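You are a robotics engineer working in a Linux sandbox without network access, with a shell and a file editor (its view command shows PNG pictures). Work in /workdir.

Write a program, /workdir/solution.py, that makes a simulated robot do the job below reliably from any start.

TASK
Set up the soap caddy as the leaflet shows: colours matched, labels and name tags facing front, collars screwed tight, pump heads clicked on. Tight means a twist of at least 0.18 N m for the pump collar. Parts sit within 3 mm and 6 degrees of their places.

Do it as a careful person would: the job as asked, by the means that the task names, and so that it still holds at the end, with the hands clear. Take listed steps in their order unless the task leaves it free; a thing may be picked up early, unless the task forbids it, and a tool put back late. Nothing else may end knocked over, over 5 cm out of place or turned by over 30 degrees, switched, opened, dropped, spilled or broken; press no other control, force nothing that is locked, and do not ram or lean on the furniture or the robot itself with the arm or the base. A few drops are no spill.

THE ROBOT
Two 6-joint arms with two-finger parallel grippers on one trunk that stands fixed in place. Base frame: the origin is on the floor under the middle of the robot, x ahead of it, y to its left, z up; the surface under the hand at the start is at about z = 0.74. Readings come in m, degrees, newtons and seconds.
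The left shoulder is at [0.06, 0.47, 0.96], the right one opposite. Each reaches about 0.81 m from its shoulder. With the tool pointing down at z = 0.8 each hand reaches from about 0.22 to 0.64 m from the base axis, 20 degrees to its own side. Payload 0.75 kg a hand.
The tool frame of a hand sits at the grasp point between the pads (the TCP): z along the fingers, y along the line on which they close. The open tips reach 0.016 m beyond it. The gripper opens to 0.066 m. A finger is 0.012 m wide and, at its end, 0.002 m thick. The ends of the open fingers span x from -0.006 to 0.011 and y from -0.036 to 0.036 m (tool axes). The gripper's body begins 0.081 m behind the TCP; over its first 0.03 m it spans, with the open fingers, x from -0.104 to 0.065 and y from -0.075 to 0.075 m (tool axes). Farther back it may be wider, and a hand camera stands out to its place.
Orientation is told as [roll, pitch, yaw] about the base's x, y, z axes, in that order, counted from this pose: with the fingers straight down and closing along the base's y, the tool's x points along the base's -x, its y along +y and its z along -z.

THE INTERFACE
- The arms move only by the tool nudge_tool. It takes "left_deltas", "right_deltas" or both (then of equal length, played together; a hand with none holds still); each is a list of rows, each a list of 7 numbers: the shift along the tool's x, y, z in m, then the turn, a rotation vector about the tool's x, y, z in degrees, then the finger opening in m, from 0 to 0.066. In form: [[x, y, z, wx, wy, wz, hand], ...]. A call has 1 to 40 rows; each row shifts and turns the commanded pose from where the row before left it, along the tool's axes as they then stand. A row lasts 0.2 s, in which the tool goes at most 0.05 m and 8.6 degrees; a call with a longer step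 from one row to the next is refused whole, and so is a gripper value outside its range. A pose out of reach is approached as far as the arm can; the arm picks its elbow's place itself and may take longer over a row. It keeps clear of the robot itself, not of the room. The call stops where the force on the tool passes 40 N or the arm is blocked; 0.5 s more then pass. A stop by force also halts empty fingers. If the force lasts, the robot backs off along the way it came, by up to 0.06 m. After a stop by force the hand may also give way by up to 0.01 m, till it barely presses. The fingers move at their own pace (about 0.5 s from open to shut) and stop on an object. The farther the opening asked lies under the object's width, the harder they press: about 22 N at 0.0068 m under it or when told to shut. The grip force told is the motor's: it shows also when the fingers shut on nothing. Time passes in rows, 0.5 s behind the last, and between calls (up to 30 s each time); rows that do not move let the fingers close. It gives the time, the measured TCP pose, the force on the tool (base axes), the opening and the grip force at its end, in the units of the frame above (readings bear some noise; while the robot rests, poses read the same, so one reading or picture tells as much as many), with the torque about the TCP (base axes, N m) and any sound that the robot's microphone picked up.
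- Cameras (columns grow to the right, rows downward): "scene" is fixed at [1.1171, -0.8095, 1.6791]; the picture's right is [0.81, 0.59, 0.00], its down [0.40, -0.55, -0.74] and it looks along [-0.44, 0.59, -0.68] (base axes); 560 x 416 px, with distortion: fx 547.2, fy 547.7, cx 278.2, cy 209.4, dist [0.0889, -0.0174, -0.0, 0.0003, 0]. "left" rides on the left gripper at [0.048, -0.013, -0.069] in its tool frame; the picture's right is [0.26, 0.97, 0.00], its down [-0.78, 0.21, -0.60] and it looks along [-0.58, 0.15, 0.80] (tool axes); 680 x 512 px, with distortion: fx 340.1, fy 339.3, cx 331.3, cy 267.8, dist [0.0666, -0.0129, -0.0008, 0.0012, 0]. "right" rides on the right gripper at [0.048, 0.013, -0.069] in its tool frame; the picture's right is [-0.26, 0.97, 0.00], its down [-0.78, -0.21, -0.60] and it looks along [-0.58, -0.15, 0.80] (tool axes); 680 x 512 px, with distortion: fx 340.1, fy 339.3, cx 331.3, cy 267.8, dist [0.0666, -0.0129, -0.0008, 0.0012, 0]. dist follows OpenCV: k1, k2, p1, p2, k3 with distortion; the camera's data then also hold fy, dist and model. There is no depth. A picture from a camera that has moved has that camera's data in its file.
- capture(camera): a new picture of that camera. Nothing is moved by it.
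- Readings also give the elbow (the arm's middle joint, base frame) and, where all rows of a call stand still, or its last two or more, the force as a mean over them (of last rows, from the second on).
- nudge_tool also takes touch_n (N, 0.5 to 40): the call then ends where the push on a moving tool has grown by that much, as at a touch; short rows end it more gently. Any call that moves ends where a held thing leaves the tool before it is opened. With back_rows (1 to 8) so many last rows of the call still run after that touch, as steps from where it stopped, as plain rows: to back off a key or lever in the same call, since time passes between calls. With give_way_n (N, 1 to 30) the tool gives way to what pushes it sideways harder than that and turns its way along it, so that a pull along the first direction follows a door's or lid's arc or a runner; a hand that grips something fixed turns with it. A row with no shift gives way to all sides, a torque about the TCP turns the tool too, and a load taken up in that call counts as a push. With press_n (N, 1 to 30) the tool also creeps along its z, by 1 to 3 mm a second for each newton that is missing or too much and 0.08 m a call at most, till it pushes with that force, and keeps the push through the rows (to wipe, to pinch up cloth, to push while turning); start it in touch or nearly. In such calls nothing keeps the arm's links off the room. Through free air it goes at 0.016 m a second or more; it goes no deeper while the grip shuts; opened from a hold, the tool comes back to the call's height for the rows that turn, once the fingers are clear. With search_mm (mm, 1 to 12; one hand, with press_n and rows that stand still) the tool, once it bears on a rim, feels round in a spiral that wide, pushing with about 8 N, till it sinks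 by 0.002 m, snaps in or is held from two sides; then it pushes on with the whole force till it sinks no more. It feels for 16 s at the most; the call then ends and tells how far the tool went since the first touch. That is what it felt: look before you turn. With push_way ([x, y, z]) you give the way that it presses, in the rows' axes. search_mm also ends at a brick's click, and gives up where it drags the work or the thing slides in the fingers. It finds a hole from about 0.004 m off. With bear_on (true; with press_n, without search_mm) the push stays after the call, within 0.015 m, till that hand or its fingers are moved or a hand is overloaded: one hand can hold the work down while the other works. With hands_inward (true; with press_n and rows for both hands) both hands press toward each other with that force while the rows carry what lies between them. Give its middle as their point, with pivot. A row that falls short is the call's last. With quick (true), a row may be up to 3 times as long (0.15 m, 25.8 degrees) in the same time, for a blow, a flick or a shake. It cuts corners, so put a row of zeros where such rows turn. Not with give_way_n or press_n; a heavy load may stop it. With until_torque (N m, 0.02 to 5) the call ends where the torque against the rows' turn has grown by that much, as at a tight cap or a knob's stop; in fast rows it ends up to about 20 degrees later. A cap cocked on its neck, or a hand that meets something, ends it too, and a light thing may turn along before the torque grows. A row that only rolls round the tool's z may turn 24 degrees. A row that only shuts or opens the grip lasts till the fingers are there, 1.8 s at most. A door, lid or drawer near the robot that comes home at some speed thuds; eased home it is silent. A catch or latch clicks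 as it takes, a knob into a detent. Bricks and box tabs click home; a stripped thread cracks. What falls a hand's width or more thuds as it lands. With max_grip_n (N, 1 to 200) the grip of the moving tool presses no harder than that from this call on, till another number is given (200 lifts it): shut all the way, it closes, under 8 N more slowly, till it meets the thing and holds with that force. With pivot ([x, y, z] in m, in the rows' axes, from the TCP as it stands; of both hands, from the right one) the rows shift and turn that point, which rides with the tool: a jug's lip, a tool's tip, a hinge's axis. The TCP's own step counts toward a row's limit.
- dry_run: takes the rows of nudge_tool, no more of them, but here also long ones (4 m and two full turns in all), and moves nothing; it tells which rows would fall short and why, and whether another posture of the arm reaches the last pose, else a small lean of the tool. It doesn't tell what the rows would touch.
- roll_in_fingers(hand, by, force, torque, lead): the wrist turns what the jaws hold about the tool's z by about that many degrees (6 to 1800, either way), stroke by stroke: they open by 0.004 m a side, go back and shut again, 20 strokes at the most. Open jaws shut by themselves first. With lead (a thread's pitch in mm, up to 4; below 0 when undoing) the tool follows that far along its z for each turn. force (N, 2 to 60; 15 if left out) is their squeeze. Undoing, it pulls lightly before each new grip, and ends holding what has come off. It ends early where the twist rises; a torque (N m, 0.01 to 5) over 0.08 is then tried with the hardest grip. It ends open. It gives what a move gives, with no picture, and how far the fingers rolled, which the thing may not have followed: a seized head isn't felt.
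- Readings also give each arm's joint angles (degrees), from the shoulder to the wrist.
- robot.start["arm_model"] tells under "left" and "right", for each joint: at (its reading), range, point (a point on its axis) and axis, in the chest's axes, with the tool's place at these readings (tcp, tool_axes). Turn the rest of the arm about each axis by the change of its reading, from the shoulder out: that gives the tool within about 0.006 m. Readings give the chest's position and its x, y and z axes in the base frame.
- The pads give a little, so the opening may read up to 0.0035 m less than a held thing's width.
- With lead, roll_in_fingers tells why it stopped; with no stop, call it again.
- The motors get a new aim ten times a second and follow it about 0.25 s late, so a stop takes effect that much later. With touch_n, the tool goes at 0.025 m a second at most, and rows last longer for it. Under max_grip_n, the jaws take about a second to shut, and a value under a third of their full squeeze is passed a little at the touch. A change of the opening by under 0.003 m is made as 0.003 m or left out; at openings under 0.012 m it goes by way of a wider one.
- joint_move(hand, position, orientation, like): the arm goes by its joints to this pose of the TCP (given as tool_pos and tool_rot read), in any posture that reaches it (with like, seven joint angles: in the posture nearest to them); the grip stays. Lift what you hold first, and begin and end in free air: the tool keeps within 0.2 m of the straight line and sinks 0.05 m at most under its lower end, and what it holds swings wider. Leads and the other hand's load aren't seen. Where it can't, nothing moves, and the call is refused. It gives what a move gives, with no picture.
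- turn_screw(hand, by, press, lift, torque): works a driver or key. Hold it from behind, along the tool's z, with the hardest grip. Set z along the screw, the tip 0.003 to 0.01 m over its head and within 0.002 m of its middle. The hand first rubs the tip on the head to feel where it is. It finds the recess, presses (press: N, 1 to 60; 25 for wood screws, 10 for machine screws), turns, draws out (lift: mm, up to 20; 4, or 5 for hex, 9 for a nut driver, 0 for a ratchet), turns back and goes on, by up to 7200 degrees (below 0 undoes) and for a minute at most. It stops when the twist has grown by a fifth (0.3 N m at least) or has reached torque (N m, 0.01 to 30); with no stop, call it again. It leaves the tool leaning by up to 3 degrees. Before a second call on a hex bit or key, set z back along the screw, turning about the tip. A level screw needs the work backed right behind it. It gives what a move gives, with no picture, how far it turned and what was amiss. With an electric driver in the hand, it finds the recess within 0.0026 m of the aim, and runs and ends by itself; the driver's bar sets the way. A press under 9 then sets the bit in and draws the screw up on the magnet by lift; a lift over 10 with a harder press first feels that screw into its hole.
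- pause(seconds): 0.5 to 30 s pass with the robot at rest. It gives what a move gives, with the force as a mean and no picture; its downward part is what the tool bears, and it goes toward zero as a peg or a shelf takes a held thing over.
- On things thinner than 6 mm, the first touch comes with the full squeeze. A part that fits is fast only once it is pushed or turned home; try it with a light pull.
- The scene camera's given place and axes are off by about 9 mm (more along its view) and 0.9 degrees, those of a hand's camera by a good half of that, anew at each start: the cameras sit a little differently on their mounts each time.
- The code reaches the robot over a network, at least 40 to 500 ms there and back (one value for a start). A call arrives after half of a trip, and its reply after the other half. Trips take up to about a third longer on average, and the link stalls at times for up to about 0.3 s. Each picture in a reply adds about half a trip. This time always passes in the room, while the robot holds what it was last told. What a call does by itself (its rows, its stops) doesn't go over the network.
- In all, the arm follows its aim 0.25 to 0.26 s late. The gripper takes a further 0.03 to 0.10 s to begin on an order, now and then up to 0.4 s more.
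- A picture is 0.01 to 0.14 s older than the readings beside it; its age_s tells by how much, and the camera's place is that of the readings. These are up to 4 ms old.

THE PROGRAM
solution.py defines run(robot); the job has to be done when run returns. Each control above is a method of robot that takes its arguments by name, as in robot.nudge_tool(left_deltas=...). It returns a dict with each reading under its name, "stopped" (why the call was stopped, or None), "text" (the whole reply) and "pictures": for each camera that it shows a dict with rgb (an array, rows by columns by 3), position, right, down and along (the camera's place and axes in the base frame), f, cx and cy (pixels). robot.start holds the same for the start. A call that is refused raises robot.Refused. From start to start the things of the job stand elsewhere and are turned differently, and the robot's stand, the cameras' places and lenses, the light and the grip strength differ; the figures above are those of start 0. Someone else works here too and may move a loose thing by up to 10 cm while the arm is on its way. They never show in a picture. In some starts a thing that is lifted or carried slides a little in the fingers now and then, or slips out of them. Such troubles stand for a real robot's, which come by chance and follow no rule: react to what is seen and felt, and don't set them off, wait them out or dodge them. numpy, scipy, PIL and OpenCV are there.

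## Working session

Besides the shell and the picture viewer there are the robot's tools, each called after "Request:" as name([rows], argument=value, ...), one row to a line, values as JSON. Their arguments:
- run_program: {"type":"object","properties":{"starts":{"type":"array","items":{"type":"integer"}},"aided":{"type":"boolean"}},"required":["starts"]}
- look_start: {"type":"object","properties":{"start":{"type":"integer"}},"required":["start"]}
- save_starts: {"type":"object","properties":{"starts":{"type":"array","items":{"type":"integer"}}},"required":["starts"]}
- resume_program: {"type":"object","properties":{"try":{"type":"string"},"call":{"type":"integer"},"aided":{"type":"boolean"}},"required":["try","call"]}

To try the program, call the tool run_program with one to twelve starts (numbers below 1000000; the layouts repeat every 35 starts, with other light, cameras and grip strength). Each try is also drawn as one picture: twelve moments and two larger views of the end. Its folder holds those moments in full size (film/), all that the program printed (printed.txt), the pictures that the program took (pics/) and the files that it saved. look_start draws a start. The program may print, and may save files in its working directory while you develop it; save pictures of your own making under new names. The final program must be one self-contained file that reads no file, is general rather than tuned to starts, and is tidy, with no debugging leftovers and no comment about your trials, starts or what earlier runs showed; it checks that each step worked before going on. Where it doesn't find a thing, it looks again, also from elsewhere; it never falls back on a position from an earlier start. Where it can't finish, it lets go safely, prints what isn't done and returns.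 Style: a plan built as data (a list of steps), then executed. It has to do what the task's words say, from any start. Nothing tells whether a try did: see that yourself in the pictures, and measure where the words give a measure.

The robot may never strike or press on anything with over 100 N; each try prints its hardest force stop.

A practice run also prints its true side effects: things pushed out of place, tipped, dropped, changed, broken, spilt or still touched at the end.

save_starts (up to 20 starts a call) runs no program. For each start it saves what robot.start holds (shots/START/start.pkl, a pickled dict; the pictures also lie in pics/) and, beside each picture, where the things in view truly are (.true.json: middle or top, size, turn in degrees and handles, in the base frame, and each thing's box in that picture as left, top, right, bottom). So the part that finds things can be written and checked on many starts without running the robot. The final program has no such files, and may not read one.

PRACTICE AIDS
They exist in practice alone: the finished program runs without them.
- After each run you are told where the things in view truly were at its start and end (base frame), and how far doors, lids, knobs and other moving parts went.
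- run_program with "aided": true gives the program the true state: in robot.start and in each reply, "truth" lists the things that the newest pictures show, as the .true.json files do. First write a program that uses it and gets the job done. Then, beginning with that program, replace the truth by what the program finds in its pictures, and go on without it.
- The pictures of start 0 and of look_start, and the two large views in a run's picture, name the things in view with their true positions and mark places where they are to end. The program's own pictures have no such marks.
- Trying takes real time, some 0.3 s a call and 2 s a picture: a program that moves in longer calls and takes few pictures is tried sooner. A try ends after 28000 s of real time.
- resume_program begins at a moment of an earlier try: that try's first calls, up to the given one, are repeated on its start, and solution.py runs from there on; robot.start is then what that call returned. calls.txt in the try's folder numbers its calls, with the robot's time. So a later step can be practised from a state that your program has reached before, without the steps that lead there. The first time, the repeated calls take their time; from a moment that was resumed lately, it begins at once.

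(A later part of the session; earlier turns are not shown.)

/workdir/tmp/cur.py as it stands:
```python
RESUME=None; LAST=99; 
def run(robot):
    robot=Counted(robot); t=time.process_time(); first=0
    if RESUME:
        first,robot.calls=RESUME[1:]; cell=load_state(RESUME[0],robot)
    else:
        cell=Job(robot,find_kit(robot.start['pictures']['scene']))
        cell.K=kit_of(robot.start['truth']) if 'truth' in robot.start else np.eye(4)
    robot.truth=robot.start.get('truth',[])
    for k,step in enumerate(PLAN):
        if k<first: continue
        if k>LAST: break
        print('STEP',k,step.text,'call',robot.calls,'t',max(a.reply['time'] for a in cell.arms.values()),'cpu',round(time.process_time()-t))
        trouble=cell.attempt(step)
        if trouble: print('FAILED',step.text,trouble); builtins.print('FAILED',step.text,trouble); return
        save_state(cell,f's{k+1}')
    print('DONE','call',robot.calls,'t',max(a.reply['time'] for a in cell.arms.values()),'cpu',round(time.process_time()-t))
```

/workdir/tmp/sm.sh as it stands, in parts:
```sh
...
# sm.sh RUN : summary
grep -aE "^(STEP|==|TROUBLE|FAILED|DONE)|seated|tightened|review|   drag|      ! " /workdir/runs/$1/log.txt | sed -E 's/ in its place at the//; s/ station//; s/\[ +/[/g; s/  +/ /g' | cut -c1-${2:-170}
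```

```bash
cd /workdir; pkill -f "sleep 120"; cat tmp/load.txt | tr '\n' ';'; echo; for s in 65 68 52 36 35 47; do echo "#### $s $(ls -l --time-style=+%T runs/048_start$s/o001.jpg runs/048_start$s/log.txt | awk '{print $6}' | tr '\n' ' ')"; grep -aE "^(TROUBLE|FAILED|DONE)|review|clicked|spots|caddy miss" runs/048_start$s/log.txt | sed -E 's/\[ +/[/g; s/  +/ /g' | cut -c1-140; done
```

```text
11:28:02 319 0.17;11:30:02 1256 7.96;11:32:02 1196 8.28;11:34:02 1179 6.72;11:36:02 1176 2.21;11:38:02 982 1.45;11:40:02 1025 1.13;11:42:02 959 0.57;11:44:02 945 0.23;11:46:02 842 0.37;11:48:02 958 0.90;11:50:02 845 0.54;11:52:02 502 0.10;Terminated                 sleep 120;
#### 65 11:36:25 11:28:53 
 spots [24.14 24.16 24.24 42.28 42.29 24.47 24.6 42.37 42.69]
 caddy miss [-76.08 -27.19 0.03 -0. 0.03 -1.23] 43.2
 caddy miss [-21.49 -15.3 0.02 0.01 0.02 -6.99] 24.5
 caddy miss [-0.05 2.04 0. 0.01 0.02 0.63] 24.2
TROUBLE put the purple name tag into its slot : the purple tag is not where it was 94
TROUBLE put the purple name tag into its slot : the purple tag is not where it was 100
TROUBLE put the purple name tag into its slot : the purple tag is not where it was 106
TROUBLE put the purple name tag into its slot : the purple tag is not where it was 112
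FAILED put the purple name tag into its slot the purple tag is not where it was
#### 68 11:49:26 11:29:12 
 spots [119.02 17.16 26.05 17.45 112.05 219.17 235.94 115.36 332.64]
 caddy miss [-72.55 -18.35 0.04 -0.02 0.03 -0.02] 342.6
 caddy miss [-57.68 -17.91 0. -0. 0.01 -0.55] 342.4
 caddy miss [-39.37 -10.4 0. 0. 0.01 8.95] 236.0
 caddy miss [-16.17 -3.23 0.02 0.01 0.02 -1.29] 122.9
 caddy miss [-8.71 -0.97 0.01 0.01 0.02 2.88] 121.7
 caddy miss [-3.69 -1.22 0.02 0. 0.01 0.07] 17.4
 spots [100. 5.26 4.43 4.2 4.07 100. 100. 5.66 100. ]
 caddy miss [-5.53 53.92 0.19 0.01 0.06 0.07] 100.0
 caddy miss [-0.68 23.92 0. 0. 0.02 1.3 ] 4.4
 spots [127.44 126.82 128.73 38.93 39.22 139.5 313.47 57.62 514.58]
 caddy miss [-0.77 5.56 0.09 -0.05 -0.05 1.2 ] 39.0
TROUBLE slide the purple lock clip on : the purple clip cannot be brought to its place 750
TROUBLE slide the purple lock clip on : the purple clip cannot be brought to its place 754
TROUBLE slide the purple lock clip on : the purple clip cannot be brought to its place 756
TROUBLE slide the purple lock clip on : the purple clip cannot be brought to its place 758
FAILED slide the purple lock clip on the purple clip cannot be brought to its place
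#### 52 11:50:08 11:28:50 
 spots [21.4 21.44 14.16 4.76 5.15 23.99 24.65 6.47 122.37]
 caddy miss [-77.04 7.15 0.03 0. 0.04 0.73] 126.0
 caddy miss [-9.28 6.46 0.01 -0.02 0.01 10.12] 4.7
 caddy miss [-0.08 2.84 0.01 -0. 0.01 4.69] 4.3
 caddy miss [-5.05 -2.59 0. -0.01 0.01 3.11] 4.6
 caddy miss [1.53 2.2 0.02 0. -0. -0.05] 4.6
 spots [210.37 208.51 112.08 15.48 10.86 212.8 209.64 17.76 213.64]
 caddy miss [1.62 20.89 0.2 -0.06 -0.04 0.35] 15.4
 caddy miss [-4.71 3.83 0.01 -0.01 0.02 1.35] 11.9
TROUBLE slide the orange lock clip on : the orange clip is not where it was 621
 review orange clip
 review purple clip
DONE call 781 t 1461.9 cpu 214
#### 36 11:52:32 11:28:53 
 spots [7.4 11.83 8.34 22.99 23. 9.04 12.45 23.17 23.47]
 caddy miss [-76.75 -43.05 0.04 -0.01 0.03 0.37] 23.8
 caddy miss [-2.29 -1.45 0. -0.01 0.01 -4.44] 8.9
 caddy miss [1.84 -2.1 0.01 0.01 0.01 -2.23] 8.1
 spots [9.87 10.93 12.87 122.51 214.04 12.21 17.4 214.68 126.14]
 caddy miss [2.15 -2.07 0.5 -0.2 -0.17 -1.87] 9.9
DONE call 797 t 1719.8 cpu 237
#### 35 11:51:21 11:28:52 
 spots [15.08 6.3 5.8 6.12 8.6 17.25 9.95 10.31 118.58]
 caddy miss [-72.97 0.6 0.02 -0.01 0.02 -0.04] 216.7
 caddy miss [-26.55 0.65 0.01 -0.02 0. 5.64] 6.9
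 caddy miss [-9.83 2.77 0.01 -0.01 0.01 7.33] 5.8
 caddy miss [-0.59 0.95 0.01 -0.01 0.01 2.19] 5.7
 spots [17.53 17.1 12.69 11.56 11.95 121.98 22.52 15.66 221.86]
 caddy miss [-0.14 18.95 0.22 -0. 0.16 2.48] 12.5
DONE call 796 t 1662.2 cpu 206
#### 47 11:50:31 11:29:13 
 spots [21.66 14.43 5.35 5.76 5.5 24.72 6.65 9.43 124.93]
 caddy miss [-78.57 8.04 0.04 0.01 0.02 -1.65] 223.7
 caddy miss [-7.98 11.32 0. -0.01 0.01 13.13] 5.1
 caddy miss [2.61 6.4 0.02 -0.02 0.01 7.37] 4.4
 caddy miss [-3.88 0.26 0.01 0. 0. 5.23] 5.3
 caddy miss [0.92 -0.13 0.01 -0.01 0. 2.35] 4.7
 spots [209.84 112.54 110.29 12.9 11.11 212.11 209.88 20.88 221.68]
 caddy miss [2.06 36.85 0.38 -0.09 0.03 2.38] 110.0
 caddy miss [-13.82 3.88 0.01 -0.01 0.02 4.68] 12.8
 caddy miss [-5.21 4.94 0.01 0.01 0.04 -1.45] 12.2
DONE call 804 t 1547.6 cpu 214
```

```bash
cd /workdir && cat > tmp/lg.sh <<'E'
#!/bin/bash
# lg.sh RUN 'from regex' 'to regex' [width] [max lines]
awk -v a="$2" -v b="$3" '!on&&$0~a{on=1;print;next} on{print; if($0~b) exit}' /workdir/runs/$1/log.txt | grep -av "   hit\|^SAVED" | sed -E 's/\[ +/[/g; s/  +/ /g; s/truth-belief/tb/' | cut -c1-${4:-170} | head -${5:-60}
E
chmod +x tmp/lg.sh; tmp/lg.sh 048_start65 '^STEP 5' 'TROUBLE.* 100'; cat > tmp/m.py <<'E'
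import sys,cv2,numpy as np
r=sys.argv[1]; ims=[cv2.imread(f'/workdir/runs/{r}/o{int(k):03d}.jpg') for k in sys.argv[2:]]
n=2 if len(ims)<=4 else 3
while len(ims)%n: ims.append(0*ims[0])
im=np.vstack([np.hstack(ims[i:i+n]) for i in range(0,len(ims),n)]); s=min(1,1500/im.shape[1]); cv2.imwrite('/workdir/tmp/a.png',cv2.resize(im,None,fx=s,fy=s,interpolation=cv2.INTER_AREA))
E
```

```text
STEP 5 put the purple name tag into its slot call 67 t 208.9 cpu 128
== purple tag right lean 24 az 270 down w4.2 cost 3.72 [-7.07 32.57 20. ] passes 3
 look 29 sighted tool [1.44 -0.5 0.35 -0.26 -0.43 0.01] r 0.2s
 look 30 sighted tool [0.12 -0.03 0.12 -0.07 -0.02 0.08] r 0.1s
 look 31 grasp tool [0.18 -0.2 0.09 -0.06 -0.04 0.01] r head:0.49 0.1s
 look 32 held [0.95, 0.94, 0.91] [-1.14 -0.34 0.53 0.46 -1.6 -0.19]
 look 33 held [0.97, 0.93, 0.87] [-1.08 -0.35 0.84 0.38 -1.5 -0.33]
 look 34 sighted tool [0.88 0.28 -0.89 0.1 -0.22 0.17] l purple tag:0.78 0.1s
 look 35 sighted tool [0.58 -0.37 0.75 -0.1 -0.06 0.1 ] l purple tag:0.77 0.0s
 look 36 grasp tool [-0.32 -0.15 -0.61 0.15 -0.1 -0.11] l purple tag:0.78 0.0s
 passed t=251.7 F=[3. 2.9 -1.2] M=[-0.11 0.03 0. ] w=2.7/26.7 t=251.7 F=[-2.5 1.9 2.5] M=[0.1 -0.03 -0.09] w=2.7/26.7
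 look 37 held [0.65, 0.66, 0.79] [-1.26 2.18 22.26 0.54 -3. 1.23]
 look 38 held [0.77, 0.75, 0.73] [-2.49 2.68 26.48 1.26 0.12 0.95]
 look 39 sighted tool [-0.17 0.58 -0.88 -0. 0.17 -0.05] r caddy:0.88 purple tag:0.32 0.1s
TROUBLE put the purple name tag into its slot : the purple tag is not where it was 94
== purple tag left lean 91 az 101 down w4.2 cost 3.50 [-6.98 32.06 19.97] passes 2
 look 40 held [0.87, 0.87, 0.82] [-2.1 2.88 25.81 1.36 0.44 1.45]
 look 41 sighted tool [0.31 0.87 -0.01 0.12 -0.14 0.02] r caddy:0.90 purple tag:0.35 0.1s
TROUBLE put the purple name tag into its slot : the purple tag is not where it was 100
```

```bash
cd /workdir && ls && wc -l dev/*.py exp/full.py && cat mk.sh build.sh && cat exp/full.py
```

```text
__pycache__
build.sh
dev
dev_bak1
exp
mk.sh
old
pics
runs
shots
solution.py
start0
tmp
   179 dev/a_geo.py
   144 dev/b_pic.py
   231 dev/c_belief.py
   168 dev/d_kin.py
    75 dev/e_parts.py
   235 dev/f_arm.py
    86 dev/g_room.py
   140 dev/h_cell.py
   169 dev/i_find.py
   218 dev/j_holds.py
   314 dev/k_hands.py
   209 dev/m_job.py
   111 dev/x_dbg.py
    16 exp/full.py
  2295 total
#!/bin/bash
# mk.sh [run_folder step] : dev build, optionally resuming before a step of an earlier run; LAST=n stops after a step
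cd /workdir
if [ -n "$1" ]; then c=$(grep -a "^SAVED s$2 " runs/$1/log.txt | awk '{print $4}'); r="('/workdir/runs/$1/s$2.pkl',$2,$c)"; echo "resume $1 call $c"; else r=None; fi
(echo "RESUME=$r; LAST=${LAST:-99}; $EXTRA"; cat exp/full.py) > tmp/cur.py; ./build.sh tmp/cur.py
#!/bin/bash
# build.sh [experiment file]
cd /workdir
if [ -n "$1" ]; then cat dev/[a-w]_*.py dev/x_dbg.py $1 > solution.py; else cat dev/[a-w]_*.py > solution.py; fi
python3 -m py_compile solution.py
def run(robot):
    robot=Counted(robot); t=time.process_time(); first=0
    if RESUME:
        first,robot.calls=RESUME[1:]; cell=load_state(RESUME[0],robot)
    else:
        cell=Job(robot,find_kit(robot.start['pictures']['scene']))
        cell.K=kit_of(robot.start['truth']) if 'truth' in robot.start else np.eye(4)
    robot.truth=robot.start.get('truth',[])
    for k,step in enumerate(PLAN):
        if k<first: continue
        if k>LAST: break
        print('STEP',k,step.text,'call',robot.calls,'t',max(a.reply['time'] for a in cell.arms.values()),'cpu',round(time.process_time()-t))
        trouble=cell.attempt(step)
        if trouble: print('FAILED',step.text,trouble); builtins.print('FAILED',step.text,trouble); return
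        save_state(cell,f's{k+1}')
    print('DONE','call',robot.calls,'t',max(a.reply['time'] for a in cell.arms.values()),'cpu',round(time.process_time()-t))
```

```bash
cd /workdir && cat dev/m_job.py
```

```text
# ---------------------------------------------------------------------- the job

ROUND_PARTS = ("pump", "collar")
CADDY_SPOTS = [upright(x, y, 0) for x, ys in ((-43, (-37, -18, 0, 18, 37)), (-15, (-30, 0, 30)), (15, (0,))) for y in ys]
UNDOABLE = 100.0
SEATED_DOUBTS = {"pump": spread((1, 1, 0.2), (0.7, 0.7, 0)), "clip": flat(1.5, 4), "head": spread((0.3, 0.3, 1), (0.5, 0.5, 4))}


class Job(Hands):
    """Where each part belongs, and getting it there."""

    def places(self, kind, colour):
        """The sites at which a part of a kind is in its place at the station of a colour."""
        fit = FITS[kind]
        base, = self.all(fit.base, None if fit.base == "caddy" else colour)
        station = pose((0, PITCH * (COLOURS.index(colour) - 1) * (base is self.caddy), 0))
        return [Site(base, station @ upright(*fit.seat, yaw), (fit.entry + 12) * fit.way)
                for yaw in (range(0, 360, 30) if kind in ROUND_PARTS else [0])]

    def occupant(self, kind, colour):
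        place = self.places(kind, colour)[0]
        return next((thing for thing in self.all(kind) if thing.parent is place.base and not thing.lost
                     and size(thing.local[:3, 3] - place.seat[:3, 3]) < 16), None)

    def part_for(self, kind, colour):
        """The part for a station: the one of its colour, or one that is there, in a hand or still loose."""
        held = [arm.held for arm in self.arms.values() if arm.held and arm.held.kind == kind]
        loose = sorted((thing for thing in self.all(kind) if thing.parent is None), key=lambda thing: thing.frame[1, 3])
        return next(filter(None, [*self.all(kind, colour), self.occupant(kind, colour), *held, *loose]))

    def rests(self, thing, room):
        """Where a thing can be put down on its way: in the empty places of its kind, or on free ground."""
        sites = [site for colour in COLOURS if thing.kind in ("tag", "bottle", "pump", "clip")
                 and not self.occupant(thing.kind, colour) for site in self.places(thing.kind, colour)]
        if thing.kind not in ("tag", "pump"):
            middle = self.stand.frame[1, 3]
            sites += free_spots(room, thing.kind, self.spots(range(-80, 181, 20), middle + np.arange(-200, 201, 20)))
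        return sites

    def first_leg(self, thing, goals):
        room = self.room(without=[thing])
        source = Site(None, thing.frame, FITS[thing.kind].lift * UP)
        legs = [plan_carry(self.arms.values(), room, HOLDS[thing.kind], source, goals, lambda: self.rests(thing, room))]
        if thing.kind == "tag":
            legs.append(plan_passes(*[easiest(self.arms.values(), room, "tag", site) for site in (source, goals[0])]))
        return min(legs, key=lambda leg: leg.cost)

    def leg_in_hand(self, arm, goals):
        """The best way on for a thing that is in a hand already: to a goal, else to a rest."""
        thing, room = arm.held, self.room()
        hold = arm.hold._replace(tool=inverse(thing.local))
        leg = min(best_legs([(arm, [hold], 0)], room, goals), key=lambda leg: leg.cost)
        if leg.arm is None and thing.kind == "tag":
            return plan_passes(Leg(arm, hold, None, 0), easiest(self.arms.values(), room, "tag", goals[0]))
        return leg if leg.arm else min(best_legs([(arm, [hold], 0)], room, self.rests(thing, room)) + [leg],
                                       key=lambda leg: leg.cost)

    def deposit(self, arm, site):
        """Leave the held thing at a site."""
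        thing = arm.held
        if site.base is None:
            return self.set_down(arm, site)
        self.insert(arm, site.base, site.seat)
        height = self.way_out(thing, site.base, site.seat) if thing.kind == "head" and not thing.is_fast else 0
        self.let_go(arm)
        self.caddy.loosen(flat(0.3, 0.2))
        thing.put(site.base, raised(site.seat, height), SEATED_DOUBTS.get(thing.kind, flat(0.3, 0.5)))
        self.sighted(arm, thing)
        print('   seated', rel(thing, site.base, site.seat), err(self, thing), self.robot.calls, yaws(self, arm))

    def bring(self, thing, goals):
        """Bring a thing to one of the goals, by way of rests or of the other hand if need be."""
        for _ in range(4):
            holder = next((arm for arm in self.arms.values() if arm.held is thing), None)
            leg = self.leg_in_hand(holder, goals) if holder else self.first_leg(thing, goals)
            if leg.arm is None:
                break
            arm = leg.arm
            print('==', thing, desc(leg, thing), leg.site.frame[:3, 3], 'passes', len(leg.passes))
            if not holder:
                self.take(arm, thing, leg.hold)
            for hold in leg.passes:
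                self.hand_over(arm, hold)
                arm = arm.other
            self.deposit(arm, leg.site)
            if any(leg.site is goal for goal in goals):
                return
        raise Trouble(f"the {thing} cannot be brought to its place")

    def rehearse(self, carries, spot, later):
        """What it would cost to do carries with the caddy at a spot; what can wait counts for a tenth."""
        kept, total = self.belief.keep(), 0.0
        self.caddy.local = spot
        for carry_now, weight in [*zip(carries, itertools.repeat(1.0)), *zip(later, itertools.repeat(0.1))]:
            thing, goals = self.part_for(*carry_now), self.places(*carry_now)
            total += weight * min(self.first_leg(thing, goals).cost, UNDOABLE)
            thing.put(goals[0].base, goals[0].seat, spread(0, 0))
        self.belief.restore(kept)
        return total

    def find_parts(self):
        """Find every part; the tags' holders are under the tags."""
        for arm in self.arms.values():
            arm.relax()
        self.find_lost()
        for holder, tag in zip(self.all("holder"), self.all("tag")):
            holder.local, holder.lost = tag.frame.copy(), False

    def clear_way(self, colour):
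        """If a bottle keeps the hands from a tag, stand that bottle behind the tray."""
        tag, = self.all("tag", colour)
        bottle = min(self.all("bottle"), key=lambda bottle: size((bottle.frame - tag.frame)[:2, 3]))
        source = Site(None, tag.frame, FITS["tag"].lift * UP)
        hindered, free = [easiest(self.arms.values(), self.room(without=gone), "tag", source).cost
                          for gone in ([tag], [tag, bottle])]
        if hindered > free + 0.7 or any(arm.held is bottle for arm in self.arms.values()):
            sites = free_spots(self.room(without=[bottle]), "bottle", self.spots([-170], range(-400, -279, 30)))
            self.bring(bottle, [site for site in sites if site.frame[0, 0] > 0.99])

    def arrange_caddy(self, carries, later=()):
        """Draw the caddy to where the arms can best do the carries, unless it stands well enough."""
        costs = [self.rehearse(carries, spot, later) for spot in CADDY_SPOTS]
        target = CADDY_SPOTS[np.argmin(costs)]
        print('   spots', np.array(costs))
        for _ in range(7):
            miss, cost = step_between(self.caddy.frame, target), self.rehearse(carries, self.caddy.frame, later)
            print('   caddy miss', mm(miss), round(cost, 1))
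            if size(miss[:2]) + 100 * abs(miss[5]) < 4 or (abs(np.degrees(miss[5])) < 3 and cost < 1.15 * min(costs) + 2):
                return
            self.drag(target)
        raise Trouble("the caddy does not come to where it is needed")

    def put(self, kind, colour):
        """Put a part in its place at the station of a colour."""
        thing, goals = self.part_for(kind, colour), self.places(kind, colour)
        if thing is self.occupant(kind, colour):
            return
        if kind == "tag" and not thing.parent and self.first_leg(thing, goals).arm is None:
            self.arrange_caddy([(kind, colour)])
        self.bring(thing, goals)

    def fasten(self, kind, colour):
        """Screw a collar tight or click a head on, unless that is done."""
        self.put(kind, colour)
        thing = self.occupant(kind, colour)
        if not thing.is_fast:
            self.tighten(thing) if kind == "collar" else self.click(thing)

    def recover(self):
        """After trouble: note what has dropped, open empty fingers and draw the hands back."""
        for arm in self.arms.values():
            if arm.held and arm.width < 0.4 * arm.hold.width:
                dropped, arm.held = arm.held, None
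                dropped.attach(None)
                dropped.missed = DOUBTFUL
            arm.relax()
            if not arm.held and not arm.opening and arm.width > 1:
                arm.grip(min(arm.width + 16, OPEN))
            arm.back_out()

    def attempt(self, step):
        """Do a step, with further tries after trouble. Returns None, or what went wrong in the end."""
        trouble = None
        for _ in range(4):
            try:
                if trouble:
                    self.recover()
                if step.action is not Job.find_parts:
                    self.review()
                return step.action(self, *step.arguments)
            except (Trouble, self.robot.Refused) as error:
                trouble = str(error)
                print('TROUBLE', step.text, ':', trouble, self.robot.calls)
            except NotFound as error:
                return str(error)
        return trouble

    def withdraw(self):
        """Put down whatever is still held, and take the hands away."""
        for arm in self.arms.values():
            self.park(arm)


Step = namedtuple("Step", "text action arguments")
CARRIES = {kind: [(kind, colour) for colour in COLOURS[::way]]
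           for kind, way in (("tag", -1), ("bottle", -1), ("pump", 1), ("collar", 1), ("clip", -1), ("head", 1))}
AFTER_TAGS = [each for kind in CARRIES if kind != "tag" for each in CARRIES[kind]]


def steps_for(kind, *actions):
    """For each station in turn, a step for each of the texts and actions."""
    return [Step(text.format(colour), action, (kind, colour)) for _, colour in CARRIES[kind] for text, action in actions]


PLAN = [
    Step("find the parts", Job.find_parts, ()),
    *[Step(f"clear the way to the {colour} tag", Job.clear_way, (colour,)) for colour in COLOURS],
    Step("draw the caddy within reach for the tags", Job.arrange_caddy, (CARRIES["tag"], AFTER_TAGS)),
    *steps_for("tag", ("put the {} name tag into its slot", Job.put)),
    Step("draw the caddy within reach for the rest", Job.arrange_caddy, (AFTER_TAGS,)),
    *steps_for("bottle", ("stand the {} bottle in its pocket", Job.put)),
    *steps_for("pump", ("put a pump into the {} bottle", Job.put)),
    *steps_for("collar", ("put a collar on the {} bottle", Job.put), ("screw the {} bottle's collar tight", Job.fasten)),
    *steps_for("clip", ("slide the {} lock clip on", Job.put)),
    *steps_for("head", ("put a head on the {} bottle", Job.put), ("click the {} bottle's head on", Job.fasten)),
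    Step("take the hands away", Job.withdraw, ()),
]
```

```bash
cd /workdir && cat dev/k_hands.py
```

```text
# ---------------------------------------------------------------------- taking things and putting them

def sliding(shift, turn):
    """The doubt, in the tool's axes, of a thing that may have slid between the pads."""
    return spread((shift, 0.1 * shift, shift), (0.3 * turn, turn, 0.3 * turn))


Fit = namedtuple("Fit", "base seat way entry lift sight corner lean", defaults=(None, None))
FITS = {
    "tag": Fit("caddy", (SLOT_X, 0, 20), UP, 14, 28, 10, (2, 22), (3, 8)),
    "bottle": Fit("caddy", (POCKET_X, 0, 8), UP, 26, 40, 25, (23, 23), (7, 7)),
    "pump": Fit("bottle", (0, 0, 7.5), UP, 111.5, 125, 45),
    "collar": Fit("bottle", (0, 0, 115.7), UP, 35, 25, 0),
    "clip": Fit("bottle", (0, 0, 123.8), np.array([1.0, 0, 0]), 18, 40, 6),
    "head": Fit("bottle", (0, 0, 136.9), UP, 13.6, 25, 0),
}
COLLAR_HOME, THREAD_PITCH, FIRM_TWIST = 107.8, 3.175, 0.23
LEAN_IN = [(-3, -4, 4, 1), (-3, -4, -2.5, 1), (3.5, -4, -4, 1), (2.5, 3.5, -4.5, 1), (1.5, 2.5, -11, 0.2)]


class Hands(Finder):
    """What the arms do with any kind of thing."""

    def sighted(self, arm, thing):
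        if self.look(arm).get(thing, 0) < 0.5:
            thing.missed = DOUBTFUL
            raise Trouble(f"the {thing} is not where it was")

    def grasp(self, arm, thing, hold, way):
        """Come to a thing from a way off, in the world's axes, and shut the fingers on it."""
        arm.opening = hold.opening
        self.travel(arm, arm.solve(pose(way) @ thing.frame @ hold.tool)[0], [arm.solve(thing.frame @ hold.tool)[0]])
        self.sighted(arm, thing)
        arm.line(pose(12 * unit(way)) @ thing.frame @ hold.tool)
        self.sighted(arm, thing)
        arm.reach(thing.frame @ hold.tool, 1.2)
        self.look(arm)
        arm.grip(0)
        if abs(arm.width + 1 - hold.width) > 2.5:
            thing.missed = DOUBTFUL
            raise Trouble(f"the fingers did not get a proper hold of the {thing}")
        thing.attach(arm.tool)
        arm.held, arm.hold = thing, hold
        self.centre_in_fingers(arm)

    def take(self, arm, thing, hold):
        """Grip a thing and lift it out of where it stands."""
        self.grasp(arm, thing, hold, HOVER * UP)
        start = arm.frame
        arm.free_spot = carry(raised(start, FITS[thing.kind].lift), FINGERTIP)
        arm.line(raised(start, 12), pace=6, free=False)
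        arm.line(raised(start, FITS[thing.kind].lift), pace=15, free=False)
        self.see_held(arm)

    def hand_over(self, giver, hold):
        """Pass what an arm holds to the other arm."""
        thing, joints = giver.held, plan_meeting(giver, self.room(), hold)
        if joints is None:
            raise Trouble(f"the {thing} cannot be passed from hand to hand")
        self.travel(giver, joints)
        self.see_held(giver)
        self.grasp(giver.other, thing, hold, -APPROACH * (thing.frame @ hold.tool)[:3, 2])
        print('      passed', state(giver), state(giver.other))
        giver.held, giver.free_spot = None, carry(giver.frame, FINGERTIP - APPROACH * UP)
        giver.grip(giver.hold.opening)
        giver.back_out()
        self.see_held(giver.other)

    def centre_in_fingers(self, arm):
        """Shut fingers have the thing midway between them, and square to their pads."""
        thing, point = arm.held, carry(arm.held.local, arm.hold.point)
        aslant = np.degrees(thing.local[1, 2])
        thing.loosen(spread((0.5, 0.5 + abs(point[1]), 0.5), (1 + abs(aslant), 1, 3)), arm.hold.point)
        rows = thing.rows_against(arm.tool, carry(thing.frame, arm.hold.point))
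        self.belief.measure(np.array([rows[1], np.cross(thing.local[:3, 2], (0, 1, 0)) @ rows[3:]]),
                            -np.array([point[1], thing.local[1, 2]]), np.diag([0.2, 0.01]) ** 2)

    def see_held(self, arm):
        """Measure anew how a thing sits in the fingers, where it may have slid."""
        thing, shot = arm.held, self.shot(arm)
        self.fit(shot, [other for other in self.things if other is not thing])
        kept, fits = self.belief.keep(), []
        for shift, turn, penalty in ((0.5, 0.7, 0.0), (4, 5, 0.04), (8, 15, 0.08)):
            self.belief.restore(kept)
            thing.loosen(sliding(shift, turn), arm.hold.point)
            fits.append((self.fit_together(shot, [thing], 0.0)[thing] - penalty, self.belief.keep()))
        match, best = max(fits, key=lambda fit: fit[0])
        self.belief.restore(best)
        dbg_shot(self, arm, shot, 'held', [round(f[0], 2) for f in fits], inhand(arm))
        if match < 0.3:
            raise Trouble(f"the {thing} cannot be made out in the fingers")

    def let_go(self, arm):
        """Take the load off, open the fingers and lift them clear."""
        arm.relax()
        arm.held.attach(None)
        arm.held = None
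        arm.grip(arm.hold.opening)
        arm.line(raised(arm.frame, HOVER), pace=10)

    def watch(self, worker, point, later):
        """Bring the other arm's camera to look at a point from across the worker's own line of sight."""
        sight = point - (worker.shoulder.frame @ chain(later[0])[6] @ worker.camera.local)[:3, 3]
        joints = self.viewpoint(worker.other, point, 160, 25, [sight, sight * (1, 1, 0)], later, spare=45)
        path = None if joints is None else route(worker.other, self.room(worker.other), joints)
        if path:
            worker.other.opening = OPEN
            worker.other.fly(path)
        return bool(path)

    def tool_for(self, arm, base, seat, out, aside=(0, 0)):
        """The tool's pose at which the held thing is a way out of its seat, and aside of it."""
        way = FITS[arm.held.kind].way
        shift = out * way + aside[0] * np.cross((0, 1, 0), way) + (0, aside[1], 0)
        return base.frame @ pose(shift) @ seat @ inverse(arm.held.local)

    def way_out(self, thing, base, seat):
        """How far a thing is from its seat, along the way by which it goes in."""
        return ((inverse(base.frame) @ thing.frame)[:3, 3] - seat[:3, 3]) @ FITS[thing.kind].way

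    def line_up(self, arm, base, seat):
        """Bring the held thing just before its seat, and measure how the two stand to each other."""
        fit = FITS[arm.held.kind]
        joints = arm.solve(np.array([self.tool_for(arm, base, seat, out) for out in (fit.entry + 8, 0)]))[0]
        hover = arm.solve(raised(self.tool_for(arm, base, seat, fit.entry + 8), 20))[0]
        self.travel(arm, hover, joints)
        self.see_held(arm)
        watched = self.watch(arm, carry(base.frame @ seat, fit.entry * fit.way + fit.sight * UP), joints)
        arm.line(self.tool_for(arm, base, seat, fit.entry + 8), pace=8)
        sights = [self.look(arm)]
        print('      own', rel(arm.held, base, seat), inhand(arm), err(self, arm.held))
        if watched:
            arm.held.loosen(sliding(1.5, 1.5) + spread(0.3, 0.7), arm.hold.point)
            sights.append(self.look(arm.other))
            print('      obs', rel(arm.held, base, seat), inhand(arm), err(self, arm.held))
        if max((sight[base] for sight in sights if base in sight), default=1) < 0.25:
            base.missed = self.caddy.missed = DOUBTFUL
            raise Trouble(f"the {base} is not where it was")

    def lean_in(self, arm, base, seat, attempt):
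        """Dip one corner of the held thing into its opening, slide it against the walls and straighten it."""
        thing, fit = arm.held, FITS[arm.held.kind]
        options = []
        for signs in itertools.product((-1, 1), repeat=2):
            corner, tools = np.r_[np.multiply(signs, fit.corner), 0], []
            for x, y, out, lean in LEAN_IN:
                axes = spin(np.radians(lean * np.array([-signs[1] * fit.lean[1], signs[0] * fit.lean[0], 0])))
                place = corner + np.r_[np.multiply(signs, (x, y)), fit.entry + out]
                tools.append(base.frame @ seat @ pose(place, axes) @ pose(-corner) @ inverse(thing.local))
            joints, costs = arm.solve(np.array(tools))
            gap = self.room(arm, without=[base]).gaps(arm.balls(joints), enough=8.0).min()
            options.append((costs.max() - 0.5 * gap, tools))
        options.sort(key=lambda option: option[0])
        options = [tools for cost, tools in options if cost <= options[0][0] + 1.5]
        first, *others = options[attempt % len(options)]
        arm.line(first, pace=6)
        arm.glide(*others)
        print('      lean', rel(thing, base, seat))

    def push_home(self, arm, base, seat):
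        """Lower the held thing into its seat, and press lightly."""
        arm.line(self.tool_for(arm, base, seat, 0), pace=6, free=False)
        arm.press(self.tool_for(arm, base, seat, 0), -2.5 * UP, arm.held.local[:3, 3])

    def slide_on(self, arm, base, seat):
        """Slide the held clip round the stem, a little too far as the bottle yields, and lay it on the collar."""
        arm.line(raised(self.tool_for(arm, base, seat, FITS["clip"].entry + 3), 2), pace=4)
        arm.line(raised(self.tool_for(arm, base, seat, -5), 2), pace=5, free=False)
        print('      slid', rel(arm.held, base, seat), state(arm))
        arm.glide(raised(self.tool_for(arm, base, seat, -1.5), 0.5))

    def press_on(self, arm, base, seat):
        """Press the held head onto the spigot, harder and harder till it snaps or the fingers would slide."""
        head, entry = arm.held, FITS["head"].entry
        arm.reach(self.tool_for(arm, base, seat, entry + 3), 1.0, head.local[:3, 3])
        print('      reach', rel(head, base, seat))
        arm.line(self.tool_for(arm, base, seat, entry - 4), pace=4, free=False)
        print('      down', rel(head, base, seat))
        aside = np.zeros(2)
        for force in (3, 6, 9, 12):
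            out = self.way_out(head, base, seat)
            if head.is_fast or (force > 6 and out > entry - 2.5):
                break
            aside -= (inverse(base.frame) @ head.frame)[:2, 3]
            arm.press(self.tool_for(arm, base, seat, max(out - 3, 0), aside), -force * UP, head.local[:3, 3])
            print('      press', force, rel(head, base, seat), state(arm), yaws(self, arm.other))
            head.is_fast = "snap" in arm.reply["text"]

    def insert(self, arm, base, seat):
        """Put the held thing into its seat, and see that it is there."""
        thing, fit = arm.held, FITS[arm.held.kind]
        way = base.frame[:3, :3] @ fit.way
        for attempt in range(4):
            self.line_up(arm, base, seat)
            if fit.corner:
                self.lean_in(arm, base, seat, attempt)
            if not fit.corner or self.way_out(thing, base, seat) < fit.entry - 5:
                {"clip": self.slide_on, "head": self.press_on}.get(thing.kind, self.push_home)(arm, base, seat)
                if thing.is_fast:
                    return
                self.see_held(arm)
                print('      home', rel(thing, base, seat), state(arm))
                if self.way_out(thing, base, seat) < (fit.entry - 4 if thing.kind == "head" else 3):
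                    return
            arm.line(pose((fit.entry + 10 - self.way_out(thing, base, seat)) * way) @ arm.frame, pace=6, free=False)
        raise Trouble(f"the {thing} does not go into its place")

    def touch(self, thing, holds, way):
        """Bring shut fingers, in the best of some holds, to a way off a thing. Returns the arm and the hold."""
        arm, hold, *_ = best_legs([(arm, holds, 0) for arm in self.arms.values()], self.room(without=[thing]),
                                  [Site(None, thing.frame, way)])[0]
        if arm is None:
            raise Trouble(f"the {thing} is out of reach")
        arm.opening = 0.0
        self.travel(arm, arm.solve(raised(thing.frame @ pose(way) @ hold.tool, 25))[0], [arm.solve(thing.frame @ hold.tool)[0]])
        self.sighted(arm, thing)
        arm.reach(thing.frame @ pose(way) @ hold.tool, 1.0)
        return arm, hold

    def click(self, head):
        """Push on the top of a head with the fingers' tips, harder and harder till it snaps."""
        arm, hold = self.touch(head, HOLDS["head top"], 4 * UP)
        start = head.frame @ hold.tool
        arm.line(start, pace=4, free=False)
        for force in (4, 8, 12, 16, 20, 24, 27):
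            sunk = max(arm.miss(start, FINGERTIP)[2], 0)
            arm.press(raised(start, -sunk - 1), -force * UP)
            print('      click', force, mm(arm.miss(start, FINGERTIP)), state(arm))
            head.is_fast = "snap" in arm.reply["text"]
            if head.is_fast:
                break
        arm.relax()
        arm.back_out()
        head.loosen(spread((0.1, 0.1, 3), (0, 0, 3)))
        self.sighted(arm, head)
        print('   clicked', head.is_fast, rel(head, head.parent))
        if not head.is_fast and head.local[2, 3] > FITS["head"].seat[2] + 1:
            raise Trouble("the head does not click on")

    def set_down(self, arm, site):
        """Stand the held thing on an open surface."""
        thing = arm.held
        self.travel(arm, arm.solve(raised(site.frame, 25) @ inverse(thing.local))[0])
        self.see_held(arm)
        arm.line(raised(site.frame, 6) @ inverse(thing.local), pace=6)
        arm.glide(raised(site.frame, -2.5) @ inverse(thing.local))
        place = upright(*thing.frame[:2, 3], site.frame[2, 3], yaw_of(thing.frame))
        self.let_go(arm)
        thing.put(None, place, flat(1.5, 2))
        self.sighted(arm, thing)

    def tighten(self, collar):
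        """Screw a collar down stroke by stroke. Near its end the turn goes in small steps, till the twist is firm."""
        bottle = collar.parent
        arm, stroke = plan_stroke(self.arms.values(), self.room(without=[collar]), carry(bottle.frame, COLLAR_HOME * UP))
        if arm is None:
            raise Trouble("no arm can turn the collar")
        print('   stroke', arm.side, len(stroke), 180 - tilt_of(stroke[0]))
        sinking = THREAD_PITCH * STROKE_STEP / 360

        def path(lower=0.0):
            return list(arm.solve(np.array([pose(collar.frame[:3, 3] - lower * (0.5 + k * sinking) * UP) @ tool
                                            for k, tool in enumerate(stroke)]))[0])

        arm.opening = STROKE_OPENING
        self.travel(arm, arm.solve(pose(collar.frame[:3, 3] + HOVER * UP) @ stroke[0])[0], later=path())
        self.sighted(arm, collar)
        arm.line(pose(collar.frame[:3, 3]) @ stroke[0], pace=8)
        idle, steps_left, is_tight = [], (collar.local[2, 3] - COLLAR_HOME) / sinking, False
        while not is_tight and steps_left > -60:
            self.sighted(arm, collar)
            turn, done = path(lower=1.0), 0
            arm.grip(0)
            while abs(arm.width + 1 - HOLDS["collar"][0].width) < 2.5 and done < len(turn) - 1 and not is_tight:
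                count = int(np.clip(steps_left - 7, 1, len(turn) - 1 - done))
                arm.follow(turn[done + 1:done + count + 1], free=False, start=turn[done])
                done, steps_left = done + count, steps_left - count
                is_tight = arm.twist() > FIRM_TWIST + np.clip(np.median(idle or [0.1]), 0.02, 0.1)
                idle.append(arm.twist())
            arm.relax()
            arm.grip(STROKE_OPENING)
            collar.local[2, 3] = COLLAR_HOME + max(steps_left, 0) * sinking
            if not done:
                break
            if not is_tight:
                arm.follow(path()[done::-1])
        arm.line(raised(arm.frame, HOVER), pace=10)
        collar.loosen(spread((0.1, 0.1, 2), 0))
        self.sighted(arm, collar)
        print('   tightened', is_tight, round(steps_left), np.array(idle), rel(collar, bottle), err(self, collar))
        if not is_tight or collar.local[2, 3] > COLLAR_HOME + 3:
            raise Trouble("the collar is not tight")
        collar.is_fast = True

    def drag(self, target):
        """Give the caddy one pull toward a pose, with shut fingers in a pocket."""
        caddy = self.caddy
        leg, slack, pull, end = plan_pull(self.arms.values(), self.room(without=[caddy]), caddy, target)
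        arm, tool = leg.arm, leg.site.seat @ leg.hold.tool
        arm.opening = 0.0
        self.travel(arm, arm.solve(raised(caddy.frame @ tool, HOVER))[0])
        self.sighted(arm, caddy)
        arm.line(caddy.frame @ tool, pace=10)
        arm.free_spot, caddy.missed = None, DOUBTFUL
        arm.line(caddy.frame @ pose(slack) @ tool, pace=6, free=False)
        arm.shove(caddy.frame @ pose(slack + pull) @ tool, FINGERTIP)
        arm.relax()
        back = pose(-0.6 * caddy.frame[:3, :3] @ slack) @ arm.frame
        arm.line(back, raised(back, HOVER), pace=10)
        caddy.put(None, end, flat(4 + 0.1 * size(pull), 2 + 0.06 * size(pull)))
        print('   drag', desc(leg, caddy), leg.hold.point, slack, pull, 'predicted', mm(step_between(target, caddy.frame)))
        self.locate(caddy)
```

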